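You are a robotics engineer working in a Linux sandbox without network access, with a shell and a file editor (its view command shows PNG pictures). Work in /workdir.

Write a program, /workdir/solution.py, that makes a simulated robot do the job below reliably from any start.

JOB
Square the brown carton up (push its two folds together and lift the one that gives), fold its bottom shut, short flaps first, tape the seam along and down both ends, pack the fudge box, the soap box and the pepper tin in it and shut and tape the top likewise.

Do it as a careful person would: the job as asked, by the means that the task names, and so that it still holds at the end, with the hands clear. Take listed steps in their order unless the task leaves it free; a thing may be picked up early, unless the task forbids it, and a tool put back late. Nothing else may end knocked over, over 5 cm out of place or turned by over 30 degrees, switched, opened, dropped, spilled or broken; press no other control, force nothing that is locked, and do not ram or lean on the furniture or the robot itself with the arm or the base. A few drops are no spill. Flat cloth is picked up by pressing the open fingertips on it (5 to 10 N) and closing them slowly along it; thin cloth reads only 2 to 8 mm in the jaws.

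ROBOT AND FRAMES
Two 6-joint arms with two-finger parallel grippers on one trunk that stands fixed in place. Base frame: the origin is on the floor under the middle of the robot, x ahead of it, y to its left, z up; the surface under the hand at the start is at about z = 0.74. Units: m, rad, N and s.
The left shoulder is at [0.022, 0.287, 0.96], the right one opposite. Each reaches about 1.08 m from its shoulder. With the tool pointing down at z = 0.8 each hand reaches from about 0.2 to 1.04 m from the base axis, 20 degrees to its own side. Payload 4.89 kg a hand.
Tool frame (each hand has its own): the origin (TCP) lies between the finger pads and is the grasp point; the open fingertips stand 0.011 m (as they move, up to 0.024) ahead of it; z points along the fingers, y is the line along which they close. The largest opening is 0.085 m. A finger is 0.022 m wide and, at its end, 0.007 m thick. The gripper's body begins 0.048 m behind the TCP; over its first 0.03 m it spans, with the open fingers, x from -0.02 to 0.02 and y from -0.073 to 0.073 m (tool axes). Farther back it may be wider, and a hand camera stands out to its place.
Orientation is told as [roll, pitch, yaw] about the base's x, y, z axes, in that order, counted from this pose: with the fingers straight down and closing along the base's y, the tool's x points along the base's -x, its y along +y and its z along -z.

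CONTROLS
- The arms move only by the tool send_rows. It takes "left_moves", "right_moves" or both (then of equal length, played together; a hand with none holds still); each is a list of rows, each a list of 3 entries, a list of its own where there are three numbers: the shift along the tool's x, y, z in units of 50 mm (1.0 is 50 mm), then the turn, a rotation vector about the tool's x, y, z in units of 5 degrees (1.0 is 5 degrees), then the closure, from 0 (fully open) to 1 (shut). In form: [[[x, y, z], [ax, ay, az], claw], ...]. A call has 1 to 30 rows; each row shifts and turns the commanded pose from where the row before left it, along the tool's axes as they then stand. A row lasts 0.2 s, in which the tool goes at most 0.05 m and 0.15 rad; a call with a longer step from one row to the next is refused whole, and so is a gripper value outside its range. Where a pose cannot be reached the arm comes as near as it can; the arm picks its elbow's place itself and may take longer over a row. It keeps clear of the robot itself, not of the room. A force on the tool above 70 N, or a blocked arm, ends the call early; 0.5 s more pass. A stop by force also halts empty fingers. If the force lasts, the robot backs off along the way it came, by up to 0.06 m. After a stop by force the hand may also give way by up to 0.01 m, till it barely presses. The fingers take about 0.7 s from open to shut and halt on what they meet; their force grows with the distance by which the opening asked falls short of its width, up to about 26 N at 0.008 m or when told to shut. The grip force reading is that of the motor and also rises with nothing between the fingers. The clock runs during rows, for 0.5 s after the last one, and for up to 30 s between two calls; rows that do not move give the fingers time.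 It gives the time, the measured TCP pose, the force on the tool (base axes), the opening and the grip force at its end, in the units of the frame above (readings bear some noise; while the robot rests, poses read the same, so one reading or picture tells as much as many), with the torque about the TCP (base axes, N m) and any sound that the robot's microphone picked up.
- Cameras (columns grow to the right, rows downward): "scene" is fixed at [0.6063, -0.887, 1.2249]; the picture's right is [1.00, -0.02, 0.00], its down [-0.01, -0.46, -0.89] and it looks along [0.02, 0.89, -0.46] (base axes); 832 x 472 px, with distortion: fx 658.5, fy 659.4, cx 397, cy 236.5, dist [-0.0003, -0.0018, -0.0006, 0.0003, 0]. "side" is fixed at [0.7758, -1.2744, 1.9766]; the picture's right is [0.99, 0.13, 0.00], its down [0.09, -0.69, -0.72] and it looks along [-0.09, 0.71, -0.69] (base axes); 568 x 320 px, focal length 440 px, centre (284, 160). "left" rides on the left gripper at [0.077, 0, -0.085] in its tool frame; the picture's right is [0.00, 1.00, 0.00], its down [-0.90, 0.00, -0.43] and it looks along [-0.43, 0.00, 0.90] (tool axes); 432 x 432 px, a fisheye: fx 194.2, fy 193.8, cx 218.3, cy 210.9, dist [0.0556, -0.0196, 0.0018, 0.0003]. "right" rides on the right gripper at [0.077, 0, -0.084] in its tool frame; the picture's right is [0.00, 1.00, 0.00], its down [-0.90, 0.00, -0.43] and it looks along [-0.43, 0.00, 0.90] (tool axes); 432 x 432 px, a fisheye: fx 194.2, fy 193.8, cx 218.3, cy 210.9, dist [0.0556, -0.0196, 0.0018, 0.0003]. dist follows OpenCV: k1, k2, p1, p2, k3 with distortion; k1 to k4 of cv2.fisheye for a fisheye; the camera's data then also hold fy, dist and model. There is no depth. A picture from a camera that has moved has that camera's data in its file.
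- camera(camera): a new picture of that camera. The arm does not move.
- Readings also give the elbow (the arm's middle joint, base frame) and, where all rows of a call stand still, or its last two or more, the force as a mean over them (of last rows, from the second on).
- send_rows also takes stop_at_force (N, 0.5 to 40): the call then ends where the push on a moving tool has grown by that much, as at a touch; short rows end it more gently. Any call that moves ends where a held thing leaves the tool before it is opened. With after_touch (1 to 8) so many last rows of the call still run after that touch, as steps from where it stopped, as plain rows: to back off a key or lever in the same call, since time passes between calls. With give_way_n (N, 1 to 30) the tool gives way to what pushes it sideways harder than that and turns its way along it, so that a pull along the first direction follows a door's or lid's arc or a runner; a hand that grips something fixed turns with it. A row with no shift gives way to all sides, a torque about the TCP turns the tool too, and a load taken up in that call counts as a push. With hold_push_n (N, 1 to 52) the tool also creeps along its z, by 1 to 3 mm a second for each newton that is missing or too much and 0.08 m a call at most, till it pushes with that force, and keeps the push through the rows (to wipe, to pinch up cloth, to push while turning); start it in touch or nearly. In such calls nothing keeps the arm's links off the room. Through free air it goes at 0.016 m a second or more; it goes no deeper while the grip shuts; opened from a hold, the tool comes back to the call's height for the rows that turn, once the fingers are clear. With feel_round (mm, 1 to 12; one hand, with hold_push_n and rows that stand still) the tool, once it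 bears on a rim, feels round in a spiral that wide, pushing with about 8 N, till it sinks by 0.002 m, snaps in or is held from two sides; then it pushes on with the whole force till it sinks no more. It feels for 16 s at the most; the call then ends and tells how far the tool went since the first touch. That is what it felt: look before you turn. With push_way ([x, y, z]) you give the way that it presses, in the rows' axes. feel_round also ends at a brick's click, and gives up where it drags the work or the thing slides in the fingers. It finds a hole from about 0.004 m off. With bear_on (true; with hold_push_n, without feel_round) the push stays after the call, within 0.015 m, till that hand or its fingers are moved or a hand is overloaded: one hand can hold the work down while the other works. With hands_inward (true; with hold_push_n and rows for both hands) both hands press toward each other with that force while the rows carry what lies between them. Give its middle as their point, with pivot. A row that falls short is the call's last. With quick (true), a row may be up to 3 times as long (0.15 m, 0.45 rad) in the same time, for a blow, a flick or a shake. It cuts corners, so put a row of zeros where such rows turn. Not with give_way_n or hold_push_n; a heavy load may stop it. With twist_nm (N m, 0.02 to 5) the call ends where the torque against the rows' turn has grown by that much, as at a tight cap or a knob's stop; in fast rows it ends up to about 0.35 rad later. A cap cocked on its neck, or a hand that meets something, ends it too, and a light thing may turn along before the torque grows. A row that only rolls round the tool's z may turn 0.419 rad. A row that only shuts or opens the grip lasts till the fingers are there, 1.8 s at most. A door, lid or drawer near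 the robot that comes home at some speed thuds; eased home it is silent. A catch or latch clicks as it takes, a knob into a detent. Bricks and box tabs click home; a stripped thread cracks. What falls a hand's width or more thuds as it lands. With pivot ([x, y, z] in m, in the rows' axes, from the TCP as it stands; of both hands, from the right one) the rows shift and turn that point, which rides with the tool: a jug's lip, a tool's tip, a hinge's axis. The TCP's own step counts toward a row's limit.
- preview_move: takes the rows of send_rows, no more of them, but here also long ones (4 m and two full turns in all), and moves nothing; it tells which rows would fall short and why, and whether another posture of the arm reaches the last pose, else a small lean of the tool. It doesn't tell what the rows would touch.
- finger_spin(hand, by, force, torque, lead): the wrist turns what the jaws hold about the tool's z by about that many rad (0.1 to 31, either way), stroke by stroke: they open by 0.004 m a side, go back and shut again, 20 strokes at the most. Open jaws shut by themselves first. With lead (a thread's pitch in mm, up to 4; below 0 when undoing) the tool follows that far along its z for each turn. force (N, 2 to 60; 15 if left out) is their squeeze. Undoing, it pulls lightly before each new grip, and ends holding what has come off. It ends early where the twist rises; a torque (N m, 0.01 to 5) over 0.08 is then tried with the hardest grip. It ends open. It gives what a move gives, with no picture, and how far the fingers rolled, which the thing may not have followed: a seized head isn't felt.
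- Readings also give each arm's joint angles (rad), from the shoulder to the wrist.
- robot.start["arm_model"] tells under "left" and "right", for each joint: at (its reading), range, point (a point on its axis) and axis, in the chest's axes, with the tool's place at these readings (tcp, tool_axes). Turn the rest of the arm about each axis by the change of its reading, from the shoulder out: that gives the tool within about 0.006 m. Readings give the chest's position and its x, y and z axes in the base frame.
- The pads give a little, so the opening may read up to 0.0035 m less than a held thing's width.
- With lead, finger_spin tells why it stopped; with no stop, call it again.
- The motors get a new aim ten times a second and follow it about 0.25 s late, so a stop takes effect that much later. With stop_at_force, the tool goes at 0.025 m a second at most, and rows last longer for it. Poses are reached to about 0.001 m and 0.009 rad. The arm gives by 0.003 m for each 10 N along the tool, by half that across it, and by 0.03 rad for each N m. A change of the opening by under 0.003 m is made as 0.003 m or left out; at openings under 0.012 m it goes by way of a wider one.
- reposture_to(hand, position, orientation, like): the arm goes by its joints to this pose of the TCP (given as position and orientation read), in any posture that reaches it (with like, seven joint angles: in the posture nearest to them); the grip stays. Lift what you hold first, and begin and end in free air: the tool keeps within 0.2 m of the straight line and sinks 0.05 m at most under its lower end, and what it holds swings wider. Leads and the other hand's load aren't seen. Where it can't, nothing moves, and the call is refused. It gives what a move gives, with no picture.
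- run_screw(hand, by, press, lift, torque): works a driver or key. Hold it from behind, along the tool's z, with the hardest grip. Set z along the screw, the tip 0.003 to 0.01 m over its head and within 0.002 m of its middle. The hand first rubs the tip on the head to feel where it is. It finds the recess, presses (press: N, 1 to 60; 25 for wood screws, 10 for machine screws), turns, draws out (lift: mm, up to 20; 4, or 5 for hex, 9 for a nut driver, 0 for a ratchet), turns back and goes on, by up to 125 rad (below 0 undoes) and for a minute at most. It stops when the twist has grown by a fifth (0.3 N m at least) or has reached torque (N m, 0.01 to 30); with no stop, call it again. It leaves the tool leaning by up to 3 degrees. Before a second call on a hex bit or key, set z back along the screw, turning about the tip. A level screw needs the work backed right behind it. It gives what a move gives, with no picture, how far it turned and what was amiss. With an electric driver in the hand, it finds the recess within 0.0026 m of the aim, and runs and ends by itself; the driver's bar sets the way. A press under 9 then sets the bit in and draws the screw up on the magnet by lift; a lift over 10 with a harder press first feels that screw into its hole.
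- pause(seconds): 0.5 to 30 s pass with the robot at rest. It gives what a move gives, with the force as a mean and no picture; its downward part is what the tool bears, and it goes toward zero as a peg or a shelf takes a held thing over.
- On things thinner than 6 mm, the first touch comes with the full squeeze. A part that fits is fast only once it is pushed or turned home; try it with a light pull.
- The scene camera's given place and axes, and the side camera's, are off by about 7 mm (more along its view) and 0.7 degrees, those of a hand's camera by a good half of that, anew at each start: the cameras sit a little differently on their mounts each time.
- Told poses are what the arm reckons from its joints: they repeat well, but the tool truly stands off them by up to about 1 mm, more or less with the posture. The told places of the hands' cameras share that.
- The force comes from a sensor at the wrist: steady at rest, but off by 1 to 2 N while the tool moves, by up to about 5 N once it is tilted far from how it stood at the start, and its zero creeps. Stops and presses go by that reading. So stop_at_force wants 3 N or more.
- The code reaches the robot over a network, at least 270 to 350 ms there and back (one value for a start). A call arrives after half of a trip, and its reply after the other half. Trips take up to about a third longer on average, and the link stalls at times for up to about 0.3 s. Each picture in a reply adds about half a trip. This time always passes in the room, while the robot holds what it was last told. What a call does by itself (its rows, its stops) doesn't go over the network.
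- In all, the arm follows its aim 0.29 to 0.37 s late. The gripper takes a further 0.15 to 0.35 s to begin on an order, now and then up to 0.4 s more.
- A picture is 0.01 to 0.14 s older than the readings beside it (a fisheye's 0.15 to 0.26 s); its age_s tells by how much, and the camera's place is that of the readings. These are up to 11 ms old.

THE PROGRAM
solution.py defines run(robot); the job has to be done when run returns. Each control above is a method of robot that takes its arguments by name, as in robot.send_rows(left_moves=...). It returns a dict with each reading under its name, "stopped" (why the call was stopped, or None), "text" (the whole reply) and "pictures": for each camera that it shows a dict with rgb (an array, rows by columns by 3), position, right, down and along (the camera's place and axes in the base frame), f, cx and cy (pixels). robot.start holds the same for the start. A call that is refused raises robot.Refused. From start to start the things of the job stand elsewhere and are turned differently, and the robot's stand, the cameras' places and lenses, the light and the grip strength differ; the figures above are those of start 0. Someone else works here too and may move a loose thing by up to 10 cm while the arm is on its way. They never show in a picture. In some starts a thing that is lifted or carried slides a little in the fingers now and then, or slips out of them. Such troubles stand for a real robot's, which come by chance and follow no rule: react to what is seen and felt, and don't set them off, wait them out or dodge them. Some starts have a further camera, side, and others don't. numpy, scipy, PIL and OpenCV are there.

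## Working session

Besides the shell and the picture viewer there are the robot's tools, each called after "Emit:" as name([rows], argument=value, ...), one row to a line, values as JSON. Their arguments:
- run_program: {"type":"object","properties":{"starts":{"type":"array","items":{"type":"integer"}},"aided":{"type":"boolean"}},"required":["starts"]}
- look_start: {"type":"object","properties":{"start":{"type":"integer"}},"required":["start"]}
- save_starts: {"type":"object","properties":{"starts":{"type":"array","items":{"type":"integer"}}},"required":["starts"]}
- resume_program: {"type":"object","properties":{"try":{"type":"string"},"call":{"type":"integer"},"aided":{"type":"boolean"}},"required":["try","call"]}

Start 0 reads:
clock: 0.0
left_position: [0.5428, 0.1417, 1.0128]
left_orientation: [0.0, 0.0, 0.0]
left_ft_force: [0.0, 0.0, 0.0]
left_ft_torque: [0.0, 0.0, 0.0]
left_opening: 0.0853
left_grasp_force: 0.1
left_joint angles: [0.281, 0.164, 0.0, 1.73, 1.894, 1.571, 0.281]
left_elbow: [0.1249, 0.3939, 1.379]
right_position: [0.5909, -0.3379, 1.0511]
right_orientation: [0.0, 0.0, 0.0]
right_ft_force: [0.0, 0.0, 0.0]
right_ft_torque: [0.0, 0.0, 0.0]
right_opening: 0.0853
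right_grasp_force: 0.1
right_joint angles: [-0.098, 0.091, 0.0, 1.712, 1.803, 1.571, -0.098]
right_elbow: [0.0991, -0.4168, 1.383]
chest position: [0.0002, -0.0001, 0.9601]
chest axes: [[1.0, 0.0, 0.0], [0.0, 1.0, 0.0], [0.0, 0.0, 1.0]]
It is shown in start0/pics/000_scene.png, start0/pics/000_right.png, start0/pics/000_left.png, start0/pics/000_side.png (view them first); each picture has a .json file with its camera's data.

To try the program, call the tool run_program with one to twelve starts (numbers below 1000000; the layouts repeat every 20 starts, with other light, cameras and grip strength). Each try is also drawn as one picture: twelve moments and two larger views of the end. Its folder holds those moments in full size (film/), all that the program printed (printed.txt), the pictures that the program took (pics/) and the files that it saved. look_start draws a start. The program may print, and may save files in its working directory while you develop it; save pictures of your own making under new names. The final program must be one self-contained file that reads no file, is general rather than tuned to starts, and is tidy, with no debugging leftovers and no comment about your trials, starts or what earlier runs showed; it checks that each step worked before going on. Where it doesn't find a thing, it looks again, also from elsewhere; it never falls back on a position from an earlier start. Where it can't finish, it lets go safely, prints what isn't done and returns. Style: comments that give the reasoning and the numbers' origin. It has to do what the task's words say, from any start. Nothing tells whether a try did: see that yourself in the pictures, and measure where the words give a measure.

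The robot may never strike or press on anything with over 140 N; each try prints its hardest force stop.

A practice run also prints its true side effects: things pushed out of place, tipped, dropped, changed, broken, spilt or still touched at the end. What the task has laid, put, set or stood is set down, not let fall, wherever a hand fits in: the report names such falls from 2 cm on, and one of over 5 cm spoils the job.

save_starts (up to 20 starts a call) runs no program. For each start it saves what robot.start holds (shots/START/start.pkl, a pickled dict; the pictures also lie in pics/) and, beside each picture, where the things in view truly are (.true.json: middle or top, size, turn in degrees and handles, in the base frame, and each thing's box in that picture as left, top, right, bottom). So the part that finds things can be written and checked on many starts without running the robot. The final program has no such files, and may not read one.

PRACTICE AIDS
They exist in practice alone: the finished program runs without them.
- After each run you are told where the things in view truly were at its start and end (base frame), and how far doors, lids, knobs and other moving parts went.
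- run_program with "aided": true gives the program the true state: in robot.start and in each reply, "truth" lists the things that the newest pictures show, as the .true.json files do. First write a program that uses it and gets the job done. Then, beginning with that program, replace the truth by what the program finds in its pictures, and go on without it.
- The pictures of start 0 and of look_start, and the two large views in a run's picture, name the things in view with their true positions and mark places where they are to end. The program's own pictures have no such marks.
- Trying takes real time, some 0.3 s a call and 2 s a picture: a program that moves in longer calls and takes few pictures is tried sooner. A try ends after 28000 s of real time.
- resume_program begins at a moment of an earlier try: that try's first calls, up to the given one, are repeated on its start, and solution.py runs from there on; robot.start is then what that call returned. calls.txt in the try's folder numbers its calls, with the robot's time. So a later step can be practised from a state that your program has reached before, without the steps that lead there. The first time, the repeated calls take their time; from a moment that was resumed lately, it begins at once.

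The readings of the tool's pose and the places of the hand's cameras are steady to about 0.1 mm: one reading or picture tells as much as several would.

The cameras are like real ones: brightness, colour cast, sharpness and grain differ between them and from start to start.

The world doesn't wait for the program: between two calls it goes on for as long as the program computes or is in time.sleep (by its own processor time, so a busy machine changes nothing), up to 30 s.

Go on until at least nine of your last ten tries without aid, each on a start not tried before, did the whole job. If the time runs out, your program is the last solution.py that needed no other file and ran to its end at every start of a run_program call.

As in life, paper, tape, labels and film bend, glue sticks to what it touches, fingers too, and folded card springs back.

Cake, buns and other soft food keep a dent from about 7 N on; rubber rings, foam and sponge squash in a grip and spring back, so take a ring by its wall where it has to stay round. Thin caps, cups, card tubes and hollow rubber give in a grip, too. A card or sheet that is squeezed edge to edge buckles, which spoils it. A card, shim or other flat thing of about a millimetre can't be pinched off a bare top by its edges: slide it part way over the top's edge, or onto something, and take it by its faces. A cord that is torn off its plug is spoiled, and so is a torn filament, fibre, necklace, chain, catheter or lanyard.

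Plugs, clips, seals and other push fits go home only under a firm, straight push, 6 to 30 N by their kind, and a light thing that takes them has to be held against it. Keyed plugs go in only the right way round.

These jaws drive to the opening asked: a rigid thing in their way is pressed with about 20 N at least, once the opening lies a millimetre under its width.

```bash
cd /workdir; ls -laR . | head -50; cat start0/pics/*.json; nproc; free -g; python3 -V
```

```text
.:
total 16
drwxr-xr-x  4 agent agent 4096 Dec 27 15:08 .
drwxr-xr-x 22 root  root  4096 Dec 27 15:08 ..
drwxr-xr-x  2 agent agent 4096 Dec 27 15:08 pics
drwxr-xr-x  3 agent agent 4096 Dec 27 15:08 start0

./pics:
total 8
drwxr-xr-x 2 agent agent 4096 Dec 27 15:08 .
drwxr-xr-x 4 agent agent 4096 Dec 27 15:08 ..

./start0:
total 12
drwxr-xr-x 3 agent agent 4096 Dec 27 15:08 .
drwxr-xr-x 4 agent agent 4096 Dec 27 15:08 ..
drwxr-xr-x 2 agent agent 4096 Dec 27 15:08 pics

./start0/pics:
total 1416
drwxr-xr-x 2 agent agent   4096 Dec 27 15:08 .
drwxr-xr-x 3 agent agent   4096 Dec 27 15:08 ..
-rw-r--r-- 1 agent agent    268 Jan  1  1970 000_left.json
-rw-r--r-- 1 agent agent 250574 Jan  1  1970 000_left.png
-rw-r--r-- 1 agent agent    271 Jan  1  1970 000_right.json
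-rw-r--r-- 1 agent agent 305881 Jan  1  1970 000_right.png
-rw-r--r-- 1 agent agent    277 Jan  1  1970 000_scene.json
-rw-r--r-- 1 agent agent 574234 Jan  1  1970 000_scene.png
-rw-r--r-- 1 agent agent    197 Jan  1  1970 000_side.json
-rw-r--r-- 1 agent agent 282848 Jan  1  1970 000_side.png
{"position": [0.4654, 0.1416, 1.0972], "right": [0.001, 1.0, 0.0011], "down": [0.903, -0.0014, 0.4296], "along": [0.4296, 0.0006, -0.903], "f": 194.2, "cx": 218.3, "cy": 210.9, "fy": 193.8, "dist": [0.0556, -0.0196, 0.0018, 0.0003], "model": "fisheye", "age_s": 0.202}{"position": [0.5147, -0.3368, 1.1337], "right": [0.0019, 1.0, 0.001], "down": [0.9025, -0.0022, 0.4306], "along": [0.4306, 0.0002, -0.9025], "f": 194.2, "cx": 218.3, "cy": 210.9, "fy": 193.8, "dist": [0.0556, -0.0196, 0.0018, 0.0003], "model": "fisheye", "age_s": 0.223}{"position": [0.6063, -0.887, 1.2249], "right": [0.9998, -0.0197, 0.0], "down": [-0.009, -0.4553, -0.8903], "along": [0.0176, 0.8901, -0.4554], "f": 658.5, "cx": 397.0, "cy": 236.5, "fy": 659.4, "dist": [-0.0003, -0.0018, -0.0006, 0.0003, 0], "model": "radial", "age_s": 0.045}{"position": [0.7758, -1.2744, 1.9766], "right": [0.9915, 0.1298, 0.0], "down": [0.0901, -0.6883, -0.7198], "along": [-0.0934, 0.7137, -0.6942], "f": 439.6, "cx": 284.0, "cy": 160.0, "age_s": 0.08}2
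               total        used        free      shared  buff/cache   available
Mem:               3           0           3           0           0           3
Swap:              0           0           0
Python 3.13.15
```

View /workdir/start0/pics/000_scene.png

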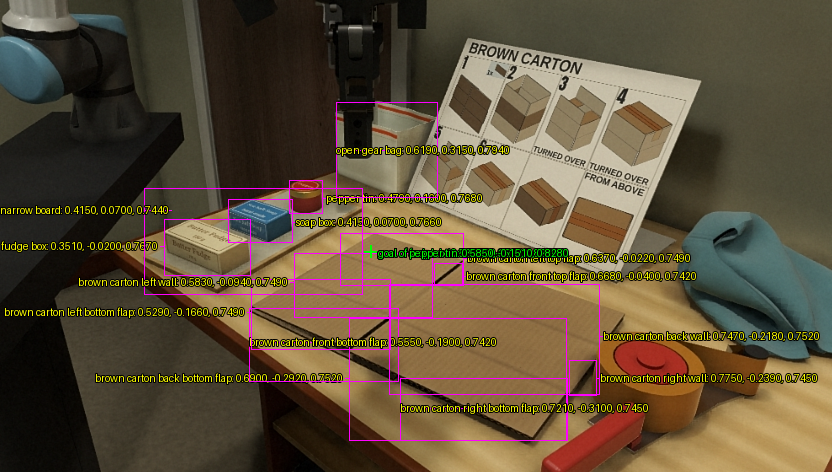

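View /workdir/start0/pics/000_side.png

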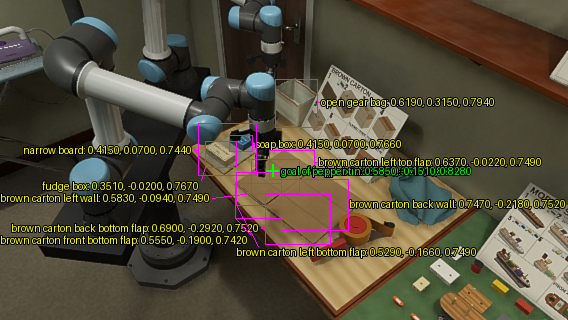

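View /workdir/start0/pics/000_left.png

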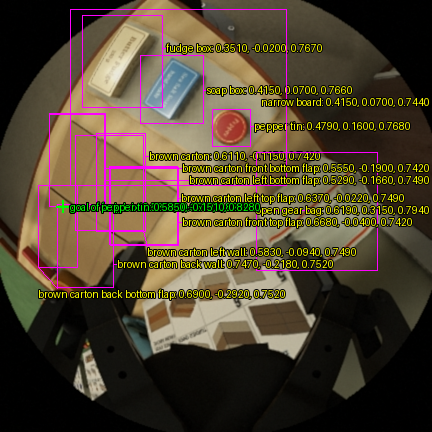

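View /workdir/start0/pics/000_right.png

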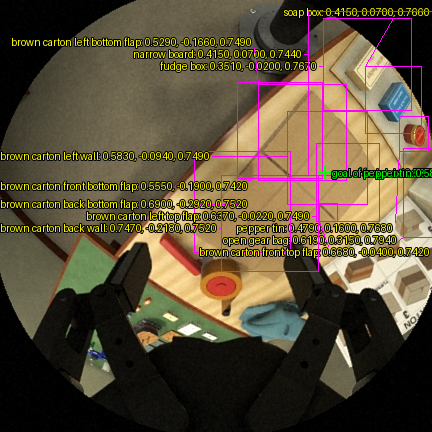

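Emit:
save_starts(starts=[0,1,2,3,4,5,6,7,8,9,10,11,12,13,14,15,16,17,18,19])

```text
shots/0: start.pkl, pics/000_scene.true.json, pics/000_right.true.json, pics/000_left.true.json, pics/000_side.true.json
shots/1: start.pkl, pics/000_scene.true.json, pics/000_right.true.json, pics/000_left.true.json, pics/000_side.true.json
shots/2: start.pkl, pics/000_scene.true.json, pics/000_right.true.json, pics/000_left.true.json, pics/000_side.true.json
shots/3: start.pkl, pics/000_scene.true.json, pics/000_right.true.json, pics/000_left.true.json, pics/000_side.true.json
shots/4: start.pkl, pics/000_scene.true.json, pics/000_right.true.json, pics/000_left.true.json, pics/000_side.true.json
shots/5: start.pkl, pics/000_scene.true.json, pics/000_right.true.json, pics/000_left.true.json, pics/000_side.true.json
shots/6: start.pkl, pics/000_scene.true.json, pics/000_right.true.json, pics/000_left.true.json, pics/000_side.true.json
shots/7: start.pkl, pics/000_scene.true.json, pics/000_right.true.json, pics/000_left.true.json, pics/000_side.true.json
shots/8: start.pkl, pics/000_scene.true.json, pics/000_right.true.json, pics/000_left.true.json, pics/000_side.true.json
shots/9: start.pkl, pics/000_scene.true.json, pics/000_right.true.json, pics/000_left.true.json, pics/000_side.true.json
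shots/10: start.pkl, pics/000_scene.true.json, pics/000_right.true.json, pics/000_left.true.json, pics/000_side.true.json
shots/11: start.pkl, pics/000_scene.true.json, pics/000_right.true.json, pics/000_left.true.json, pics/000_side.true.json
shots/12: start.pkl, pics/000_scene.true.json, pics/000_right.true.json, pics/000_left.true.json, pics/000_side.true.json
shots/13: start.pkl, pics/000_scene.true.json, pics/000_right.true.json, pics/000_left.true.json, pics/000_side.true.json
shots/14: start.pkl, pics/000_scene.true.json, pics/000_right.true.json, pics/000_left.true.json, pics/000_side.true.json
shots/15: start.pkl, pics/000_scene.true.json, pics/000_right.true.json, pics/000_left.true.json, pics/000_side.true.json
shots/16: start.pkl, pics/000_scene.true.json, pics/000_right.true.json, pics/000_left.true.json, pics/000_side.true.json
shots/17: start.pkl, pics/000_scene.true.json, pics/000_right.true.json, pics/000_left.true.json, pics/000_side.true.json
shots/18: start.pkl, pics/000_scene.true.json, pics/000_right.true.json, pics/000_left.true.json, pics/000_side.true.json
shots/19: start.pkl, pics/000_scene.true.json, pics/000_right.true.json, pics/000_left.true.json, pics/000_side.true.json
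```

```bash
cd /workdir; ls -R shots/0; cat shots/0/pics/000_scene.true.json; echo; cat shots/0/pics/000_right.true.json; echo; python3 -c "
import pickle
d=pickle.load(open('shots/0/start.pkl','rb'))
for k,v in d.items():
    if k=='pictures':
        for c,p in v.items(): print(c,{a:(b if a!='rgb' else b.shape) for a,b in p.items()})
    else: print(k,v)
"; pip list 2>/dev/null
```

```text
shots/0:
pics
start.pkl

shots/0/pics:
000_left.json
000_left.png
000_left.true.json
000_right.json
000_right.png
000_right.true.json
000_scene.json
000_scene.png
000_scene.true.json
000_side.json
000_side.png
000_side.true.json
{"time_s": 0.0, "things": [{"name": "brown carton", "centre": [0.611, -0.115, 0.742], "size": [0.24, 0.101, 0.004], "yaw": -37.0, "tilt": 0, "foot_top_z": [0.74, 0.743]}, {"name": "fudge box", "centre": [0.351, -0.02, 0.767], "size": [0.12, 0.055, 0.036], "yaw": -36.0, "tilt": 0, "foot_top_z": [0.749, 0.785], "box": [164, 219, 250, 275]}, {"name": "brown carton inside", "top": [0.585, -0.151, 0.828], "size": [0.228, 0.158], "yaw": -37.0}, {"name": "soap box", "centre": [0.415, 0.07, 0.766], "size": [0.085, 0.054, 0.034], "yaw": -36.0, "tilt": 0, "foot_top_z": [0.749, 0.783], "box": [228, 199, 292, 242]}, {"name": "pepper tin", "centre": [0.479, 0.16, 0.768], "size": [0.055, 0.055, 0.039], "yaw": -36.0, "tilt": 0, "foot_top_z": [0.749, 0.788], "box": [289, 180, 322, 213]}, {"name": "open gear bag", "centre": [0.619, 0.315, 0.794], "corners": [[0.523, 0.332, 0.84], [0.636, 0.219, 0.74], [0.714, 0.297, 0.74], [0.601, 0.41, 0.74]], "top_z": 0.865, "box": [336, 102, 437, 197]}, {"name": "narrow board", "centre": [0.415, 0.07, 0.744], "size": [0.16, 0.33, 0.009], "yaw": -36.0, "tilt": 0, "foot_top_z": [0.74, 0.749], "box": [144, 188, 362, 294]}, {"name": "brown carton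 back bottom flap", "centre": [0.69, -0.292, 0.752], "handles": [[0.701, -0.344, 0.752]], "moves": "turns", "axis": [0.8, -0.6, 0.0], "pivot": [0.716, -0.258, 0.752], "now": 0.0, "shut_open": [90.0, 0.0], "box": [349, 318, 566, 440]}, {"name": "brown carton left top flap", "centre": [0.637, -0.022, 0.749], "handles": [[0.658, 0.005, 0.749]], "moves": "turns", "axis": [-0.8, 0.6, -0.03], "pivot": [0.611, -0.057, 0.749], "now": 0.0, "shut_open": [90.0, 0.0], "box": [340, 233, 463, 285]}, {"name": "brown carton right bottom flap", "centre": [0.721, -0.31, 0.745], "handles": [[0.678, -0.322, 0.744]], "moves": "turns", "axis": [-0.8, 0.6, -0.03], "pivot": [0.747, -0.276, 0.745], "now": -0.0, "shut_open": [90.0, 0.0], "box": [400, 378, 567, 440]}, {"name": "brown carton front bottom flap", "centre": [0.555, -0.19, 0.742], "handles": [[0.503, -0.194, 0.742]], "moves": "turns", "axis": [-0.8, 0.6, 0.0], "pivot": [0.581, -0.156, 0.742], "now": 0.0, "shut_open": [90.0, 0.0], "box": [249, 308, 398, 381]}, {"name": "brown carton front top flap", "centre": [0.668, -0.04, 0.742], "handles": [[0.689, -0.013, 0.742]], "moves": "turns", "axis": [0.8, -0.6, 0.0], "pivot": [0.642, -0.075, 0.742], "now": 0.0, "shut_open": [90.0, 0.0], "box": [434, 263, 462, 285]}, {"name": "brown carton left bottom flap", "centre": [0.529, -0.166, 0.749], "handles": [[0.53, -0.21, 0.75]], "moves": "turns", "axis": [0.8, -0.6, 0.03], "pivot": [0.555, -0.131, 0.749], "now": 0.0, "shut_open": [90.0, 0.0], "box": [251, 279, 390, 349]}, {"name": "brown carton left wall", "centre": [0.583, -0.094, 0.749], "moves": "turns", "axis": [-0.6, -0.8, 0.0], "pivot": [0.651, -0.145, 0.75], "now": 2.0, "shut_open": [90.0, 0.0], "box": [294, 253, 432, 317]}, {"name": "brown carton back wall", "centre": [0.747, -0.218, 0.752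], "moves": "turns", "axis": [-0.6, -0.8, 0.0], "pivot": [0.843, -0.29, 0.75], "now": 178.0, "shut_open": [90.0, 0.0], "box": [389, 284, 599, 394]}, {"name": "brown carton right wall", "centre": [0.775, -0.239, 0.745], "moves": "turns", "axis": [-0.6, -0.8, 0.0], "pivot": [0.707, -0.187, 0.743], "now": 2.0, "shut_open": [90.0, 0.0], "box": [569, 360, 596, 395]}]}
{"time_s": 0.0, "things": [{"name": "brown carton", "centre": [0.611, -0.115, 0.742], "size": [0.24, 0.101, 0.004], "yaw": -37.0, "tilt": 0, "foot_top_z": [0.74, 0.743]}, {"name": "fudge box", "centre": [0.351, -0.02, 0.767], "size": [0.12, 0.055, 0.036], "yaw": -36.0, "tilt": 0, "foot_top_z": [0.749, 0.785], "box": [323, 18, 411, 110]}, {"name": "brown carton inside", "top": [0.585, -0.151, 0.828], "size": [0.228, 0.158], "yaw": -37.0}, {"name": "soap box", "centre": [0.415, 0.07, 0.766], "size": [0.085, 0.054, 0.034], "yaw": -36.0, "tilt": 0, "foot_top_z": [0.749, 0.783], "box": [365, 66, 421, 133]}, {"name": "pepper tin", "centre": [0.479, 0.16, 0.768], "size": [0.055, 0.055, 0.039], "yaw": -36.0, "tilt": 0, "foot_top_z": [0.749, 0.788], "box": [399, 116, 428, 151]}, {"name": "open gear bag", "centre": [0.619, 0.315, 0.794], "corners": [[0.523, 0.332, 0.84], [0.636, 0.219, 0.74], [0.714, 0.297, 0.74], [0.601, 0.41, 0.74]], "top_z": 0.865, "box": [403, 148, 448, 237]}, {"name": "narrow board", "centre": [0.415, 0.07, 0.744], "size": [0.16, 0.33, 0.009], "yaw": -36.0, "tilt": 0, "foot_top_z": [0.74, 0.749], "box": [308, 11, 434, 175]}, {"name": "brown carton back bottom flap", "centre": [0.69, -0.292, 0.752], "handles": [[0.701, -0.344, 0.752]], "moves": "turns", "axis": [0.8, -0.6, 0.0], "pivot": [0.716, -0.258, 0.752], "now": 0.0, "shut_open": [90.0, 0.0], "box": [194, 151, 290, 252]}, {"name": "brown carton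 left top flap", "centre": [0.637, -0.022, 0.749], "handles": [[0.658, 0.005, 0.749]], "moves": "turns", "axis": [-0.8, 0.6, -0.03], "pivot": [0.611, -0.057, 0.749], "now": 0.0, "shut_open": [90.0, 0.0], "box": [316, 143, 379, 221]}, {"name": "brown carton right bottom flap", "centre": [0.721, -0.31, 0.745], "handles": [[0.678, -0.322, 0.744]], "moves": "turns", "axis": [-0.8, 0.6, -0.03], "pivot": [0.747, -0.276, 0.745], "now": -0.0, "shut_open": [90.0, 0.0]}, {"name": "brown carton front bottom flap", "centre": [0.555, -0.19, 0.742], "handles": [[0.503, -0.194, 0.742]], "moves": "turns", "axis": [-0.8, 0.6, 0.0], "pivot": [0.581, -0.156, 0.742], "now": 0.0, "shut_open": [90.0, 0.0], "box": [237, 82, 322, 178]}, {"name": "brown carton front top flap", "centre": [0.668, -0.04, 0.742], "handles": [[0.689, -0.013, 0.742]], "moves": "turns", "axis": [0.8, -0.6, 0.0], "pivot": [0.642, -0.075, 0.742], "now": 0.0, "shut_open": [90.0, 0.0], "box": [319, 203, 337, 221]}, {"name": "brown carton left bottom flap", "centre": [0.529, -0.166, 0.749], "handles": [[0.53, -0.21, 0.75]], "moves": "turns", "axis": [0.8, -0.6, 0.03], "pivot": [0.555, -0.131, 0.749], "now": 0.0, "shut_open": [90.0, 0.0], "box": [258, 84, 346, 180]}, {"name": "brown carton left wall", "centre": [0.583, -0.094, 0.749], "moves": "turns", "axis": [-0.6, -0.8, 0.0], "pivot": [0.651, -0.145, 0.75], "now": 2.0, "shut_open": [90.0, 0.0], "box": [287, 111, 367, 204]}, {"name": "brown carton back wall", "centre": [0.747, -0.218, 0.752], "moves": "turns", "axis": [-0.6, -0.8, 0.0], "pivot": [0.843, -0.29, 0.75], "now": 178.0, "shut_open": [90.0, 0.0], "box": [221, 175, 318, 271]}, {"name": "brown carton right wall", "centre": [0.775, -0.239, 0.745], "moves": "turns", "axis": [-0.6, -0.8, 0.0], "pivot": [0.707, -0.187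, 0.743], "now": 2.0, "shut_open": [90.0, 0.0]}]}
stopped None
text clock: 0.0
left_position: [0.5428, 0.1417, 1.0128]
left_orientation: [0.0, 0.0, 0.0]
left_ft_force: [0.0, 0.0, 0.0]
left_ft_torque: [0.0, 0.0, 0.0]
left_opening: 0.0853
left_grasp_force: 0.1
left_joint angles: [0.281, 0.164, 0.0, 1.73, 1.894, 1.571, 0.281]
left_elbow: [0.1249, 0.3939, 1.379]
right_position: [0.5909, -0.3379, 1.0511]
right_orientation: [0.0, 0.0, 0.0]
right_ft_force: [0.0, 0.0, 0.0]
right_ft_torque: [0.0, 0.0, 0.0]
right_opening: 0.0853
right_grasp_force: 0.1
right_joint angles: [-0.098, 0.091, 0.0, 1.712, 1.803, 1.571, -0.098]
right_elbow: [0.0991, -0.4168, 1.383]
chest position: [0.0002, -0.0001, 0.9601]
chest axes: [[1.0, 0.0, 0.0], [0.0, 1.0, 0.0], [0.0, 0.0, 1.0]]
clock 0.0
left_position [0.5428, 0.1417, 1.0128]
left_orientation [0.0, 0.0, 0.0]
left_ft_force [0.0, 0.0, 0.0]
left_ft_torque [0.0, 0.0, 0.0]
left_opening 0.0853
left_grasp_force 0.1
left_joint angles [0.281, 0.164, 0.0, 1.73, 1.894, 1.571, 0.281]
left_elbow [0.1249, 0.3939, 1.379]
right_position [0.5909, -0.3379, 1.0511]
right_orientation [0.0, 0.0, 0.0]
right_ft_force [0.0, 0.0, 0.0]
right_ft_torque [0.0, 0.0, 0.0]
right_opening 0.0853
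right_grasp_force 0.1
right_joint angles [-0.098, 0.091, 0.0, 1.712, 1.803, 1.571, -0.098]
right_elbow [0.0991, -0.4168, 1.383]
chest position [0.0002, -0.0001, 0.9601]
chest axes [[1.0, 0.0, 0.0], [0.0, 1.0, 0.0], [0.0, 0.0, 1.0]]
scene {'position': array([ 0.6063, -0.887 ,  1.2249]), 'right': array([ 0.9998, -0.0197,  0.    ]), 'down': array([-0.009 , -0.4553, -0.8903]), 'along': array([ 0.0176,  0.8901, -0.4554]), 'f': 658.5, 'cx': 397.0, 'cy': 236.5, 'fy': 659.4, 'dist': array([-0.0003, -0.0018, -0.0006,  0.0003,  0.    ]), 'model': 'radial', 'age_s': 0.045, 'rgb': (472, 832, 3)}
right {'position': array([ 0.5147, -0.3368,  1.1337]), 'right': array([0.0019, 1.    , 0.001 ]), 'down': array([ 0.9025, -0.0022,  0.4306]), 'along': array([ 4.306e-01,  2.000e-04, -9.025e-01]), 'f': 194.2, 'cx': 218.3, 'cy': 210.9, 'fy': 193.8, 'dist': array([ 0.0556, -0.0196,  0.0018,  0.0003]), 'model': 'fisheye', 'age_s': 0.223, 'rgb': (432, 432, 3)}
left {'position': array([0.4654, 0.1416, 1.0972]), 'right': array([0.001 , 1.    , 0.0011]), 'down': array([ 0.903 , -0.0014,  0.4296]), 'along': array([ 4.296e-01,  6.000e-04, -9.030e-01]), 'f': 194.2, 'cx': 218.3, 'cy': 210.9, 'fy': 193.8, 'dist': array([ 0.0556, -0.0196,  0.0018,  0.0003]), 'model': 'fisheye', 'age_s': 0.202, 'rgb': (432, 432, 3)}
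side {'position': array([ 0.7758, -1.2744,  1.9766]), 'right': array([0.9915, 0.1298, 0.    ]), 'down': array([ 0.0901, -0.6883, -0.7198]), 'along': array([-0.0934,  0.7137, -0.6942]), 'f': 439.6, 'cx': 284.0, 'cy': 160.0, 'age_s': 0.08, 'rgb': (320, 568, 3)}
arm_model {'left': {'at': [0.28047, 0.16354, 0.0, 1.73032, 1.89351, 1.57097, 0.281], 'range': [[-2.96706, 2.96706], [-1.65806, 1.95477], [0.0, 0.0], [0.03491, 2.86234], [-1.15192, 4.76475], [-2.96706, 2.96706], [-3.05433, 3.05433]], 'point': [[0.06, 0.42, 0.0], [0.0218, 0.2874, 0.0], [0.0218, 0.2874, 0.0], [0.1245, 0.3941, 0.4193], [0.4818, 0.2913, 0.2949], [0.4466, 0.1692, 0.2949], [0.5427, 0.1416, 0.1949]], 'axis': [[0.0, 0.0, -1.0], [0.2767, 0.9609, 0.0], [0.0, 0.0, 0.0], [0.2767, 0.9609, 0.0], [-0.2767, -0.9609, 0.0], [0.9609, -0.2767, -0.0003], [0.0003, -0.0002, 1.0]], 'slides': [False, False, False, False, False, False, False], 'tcp': [0.5426, 0.1416, 0.0528], 'tool_axes': [[-1.0, -0.0006, 0.0003], [-0.0006, 1.0, 0.0002], [-0.0003, 0.0002, -1.0]]}, 'right': {'at': [-0.09844, 0.09076, 0.0, 1.71217, 1.80345, 1.57045, -0.09791], 'range': [[-2.96706, 2.96706], [-1.65806, 1.95477], [0.0, 0.0], [0.03491, 2.86234], [-1.15192, 4.76475], [-2.96706, 2.96706], [-3.05433, 3.05433]], 'point': [[0.06, -0.42, 0.0], [0.0736, -0.2827, 0.0], [0.0736, -0.2827, 0.0], [0.099, -0.4168, 0.4232], [0.4787, -0.4543, 0.3331], [0.4912, -0.3279, 0.3331], [0.5907, -0.3377, 0.2331]], 'axis': [[0.0, 0.0, 1.0], [0.0982, 0.9952, 0.0], [0.0, 0.0, 0.0], [0.0982, 0.9952, 0.0], [-0.0982, -0.9952, 0.0], [-0.9952, 0.0982, -0.0005], [0.0006, 0.0003, -1.0]], 'slides': [False, False, False, False, False, False, False], 'tcp': [0.5908, -0.3377, 0.0911], 'tool_axes': [[-1.0, 0.0005, -0.0006], [0.0005, 1.0, 0.0003], [0.0006, 0.0003, -1.0]]}}
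```

```bash
cd /workdir; python3 -m pip list 2>/dev/null; python3 -c "
import cv2, scipy, numpy; print(cv2.__version__, scipy.__version__, numpy.__version__)
import pkgutil; print([m.name for m in pkgutil.iter_modules() if 'site-packages' in str(m.module_finder)])"; which gcc g++ cc; mkdir -p v; python3 -c "
from PIL import Image
import pickle
for g in range(4):
    W=Image.new('RGB',(832*2,472*3))
    for i in range(5):
        d=pickle.load(open(f'shots/{g*5+i}/start.pkl','rb'))
        im=Image.fromarray(d['pictures']['scene']['rgb'])
        print(g*5+i, im.size, d['pictures']['scene']['position'], list(d['pictures']), d['left_position'], d['right_position'], d['chest position'])
        W.paste(im.resize((832,472)),((i%2)*832,(i//2)*472))
    W.save(f'v/g{g}.png')
"
```

```text
4.12.0 1.16.1 2.3.5
['OpenGL', 'PIL', 'absl', 'etils', 'fsspec', 'glfw', 'importlib_resources', 'mujoco', 'numpy', 'scipy', 'typing_extensions', 'zipp']
0 (832, 472) [ 0.6063 -0.887   1.2249] ['scene', 'right', 'left', 'side'] [0.5428, 0.1417, 1.0128] [0.5909, -0.3379, 1.0511] [0.0002, -0.0001, 0.9601]
1 (832, 472) [ 0.9391 -1.2929  1.134 ] ['scene', 'right', 'left', 'side'] [0.5695, 0.166, 1.0226] [0.638, -0.4076, 1.0396] [-0.0001, -0.0, 0.9599]
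2 (832, 472) [-9.2240e-01 -1.1000e-03  1.2846e+00] ['scene', 'right', 'left', 'side'] [0.5248, 0.1966, 1.0646] [0.6997, -0.3177, 0.9819] [0.0, 0.0, 0.96]
3 (832, 472) [ 0.8119 -1.2059  1.2784] ['scene', 'right', 'left', 'side'] [0.572, 0.253, 1.0686] [0.5546, -0.2824, 1.0559] [0.0001, -0.0001, 0.96]
4 (832, 472) [ 0.9389 -1.2059  1.1359] ['scene', 'right', 'left', 'side'] [0.5357, 0.1641, 0.9961] [0.6172, -0.2465, 1.054] [-0.0001, -0.0, 0.9599]
5 (832, 472) [ 0.7863 -0.9121  1.1609] ['scene', 'right', 'left', 'side'] [0.6425, 0.1508, 1.0607] [0.6328, -0.3375, 1.0675] [0.0001, 0.0001, 0.9599]
6 (832, 472) [ 0.1484 -0.837   1.1938] ['scene', 'right', 'left', 'side'] [0.6259, 0.2197, 1.0063] [0.6143, -0.3773, 1.0229] [-0.0001, 0.0002, 0.96]
7 (832, 472) [ 0.6356 -0.8891  1.0989] ['scene', 'right', 'left', 'side'] [0.6609, 0.257, 1.0805] [0.5288, -0.2761, 1.0787] [-0.0, -0.0, 0.9598]
8 (832, 472) [-0.1548  0.162   1.2576] ['scene', 'right', 'left', 'side'] [0.6794, 0.3261, 1.0135] [0.5531, -0.2164, 1.083] [0.0001, 0.0003, 0.96]
9 (832, 472) [ 0.646  -0.844   1.2549] ['scene', 'right', 'left', 'side'] [0.5514, 0.2578, 0.9985] [0.6257, -0.2968, 1.0863] [0.0, 0.0, 0.9599]
10 (832, 472) [ 0.6361 -1.1151  1.1899] ['scene', 'right', 'left', 'side'] [0.6351, 0.3611, 1.0106] [0.5522, -0.0971, 1.048] [-0.0001, -0.0001, 0.9602]
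11 (832, 472) [ 0.7201 -0.8318  1.1504] ['scene', 'right', 'left', 'side'] [0.4964, 0.2607, 1.082] [0.6761, -0.282, 1.0212] [0.0, 0.0, 0.96]
12 (832, 472) [-0.1543  0.1534  1.1448] ['scene', 'right', 'left', 'side'] [0.7045, 0.3678, 1.006] [0.5155, -0.2207, 1.0068] [0.0, 0.0, 0.9601]
13 (832, 472) [-0.1738  0.1366  1.093 ] ['scene', 'right', 'left', 'side'] [0.5207, 0.3151, 1.0261] [0.6969, -0.2365, 0.9807] [0.0001, -0.0001, 0.9599]
14 (832, 472) [-0.2029 -0.1273  1.0987] ['scene', 'right', 'left', 'side'] [0.6005, 0.1697, 1.0289] [0.6513, -0.3168, 1.0396] [-0.0001, -0.0, 0.96]
15 (832, 472) [ 0.9259 -1.2337  1.2276] ['scene', 'right', 'left', 'side'] [0.5434, 0.1393, 1.0649] [0.6444, -0.2572, 1.0691] [-0.0001, 0.0001, 0.9599]
16 (832, 472) [-0.1021  0.1959  1.1312] ['scene', 'right', 'left', 'side'] [0.5091, 0.2336, 1.0789] [0.609, -0.3015, 0.9913] [-0.0002, 0.0002, 0.9602]
17 (832, 472) [ 0.7379 -0.9054  1.1046] ['scene', 'right', 'left', 'side'] [0.6414, 0.2302, 1.0748] [0.5861, -0.3222, 1.0475] [-0.0, -0.0001, 0.96]
18 (832, 472) [ 0.7312 -0.8017  1.1028] ['scene', 'right', 'left', 'side'] [0.5894, 0.391, 1.0572] [0.5477, -0.1199, 1.041] [0.0001, -0.0001, 0.9599]
19 (832, 472) [ 0.9258 -0.8932  1.1656] ['scene', 'right', 'left', 'side'] [0.5477, 0.1182, 1.0875] [0.4965, -0.3904, 1.0108] [-0.0001, -0.0001, 0.9598]which: no gcc in (/usr/local/sbin:/usr/local/bin:/usr/sbin:/usr/bin:/sbin:/bin)
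which: no g++ in (/usr/local/sbin:/usr/local/bin:/usr/sbin:/usr/bin:/sbin:/bin)
which: no cc in (/usr/local/sbin:/usr/local/bin:/usr/sbin:/usr/bin:/sbin:/bin)
```

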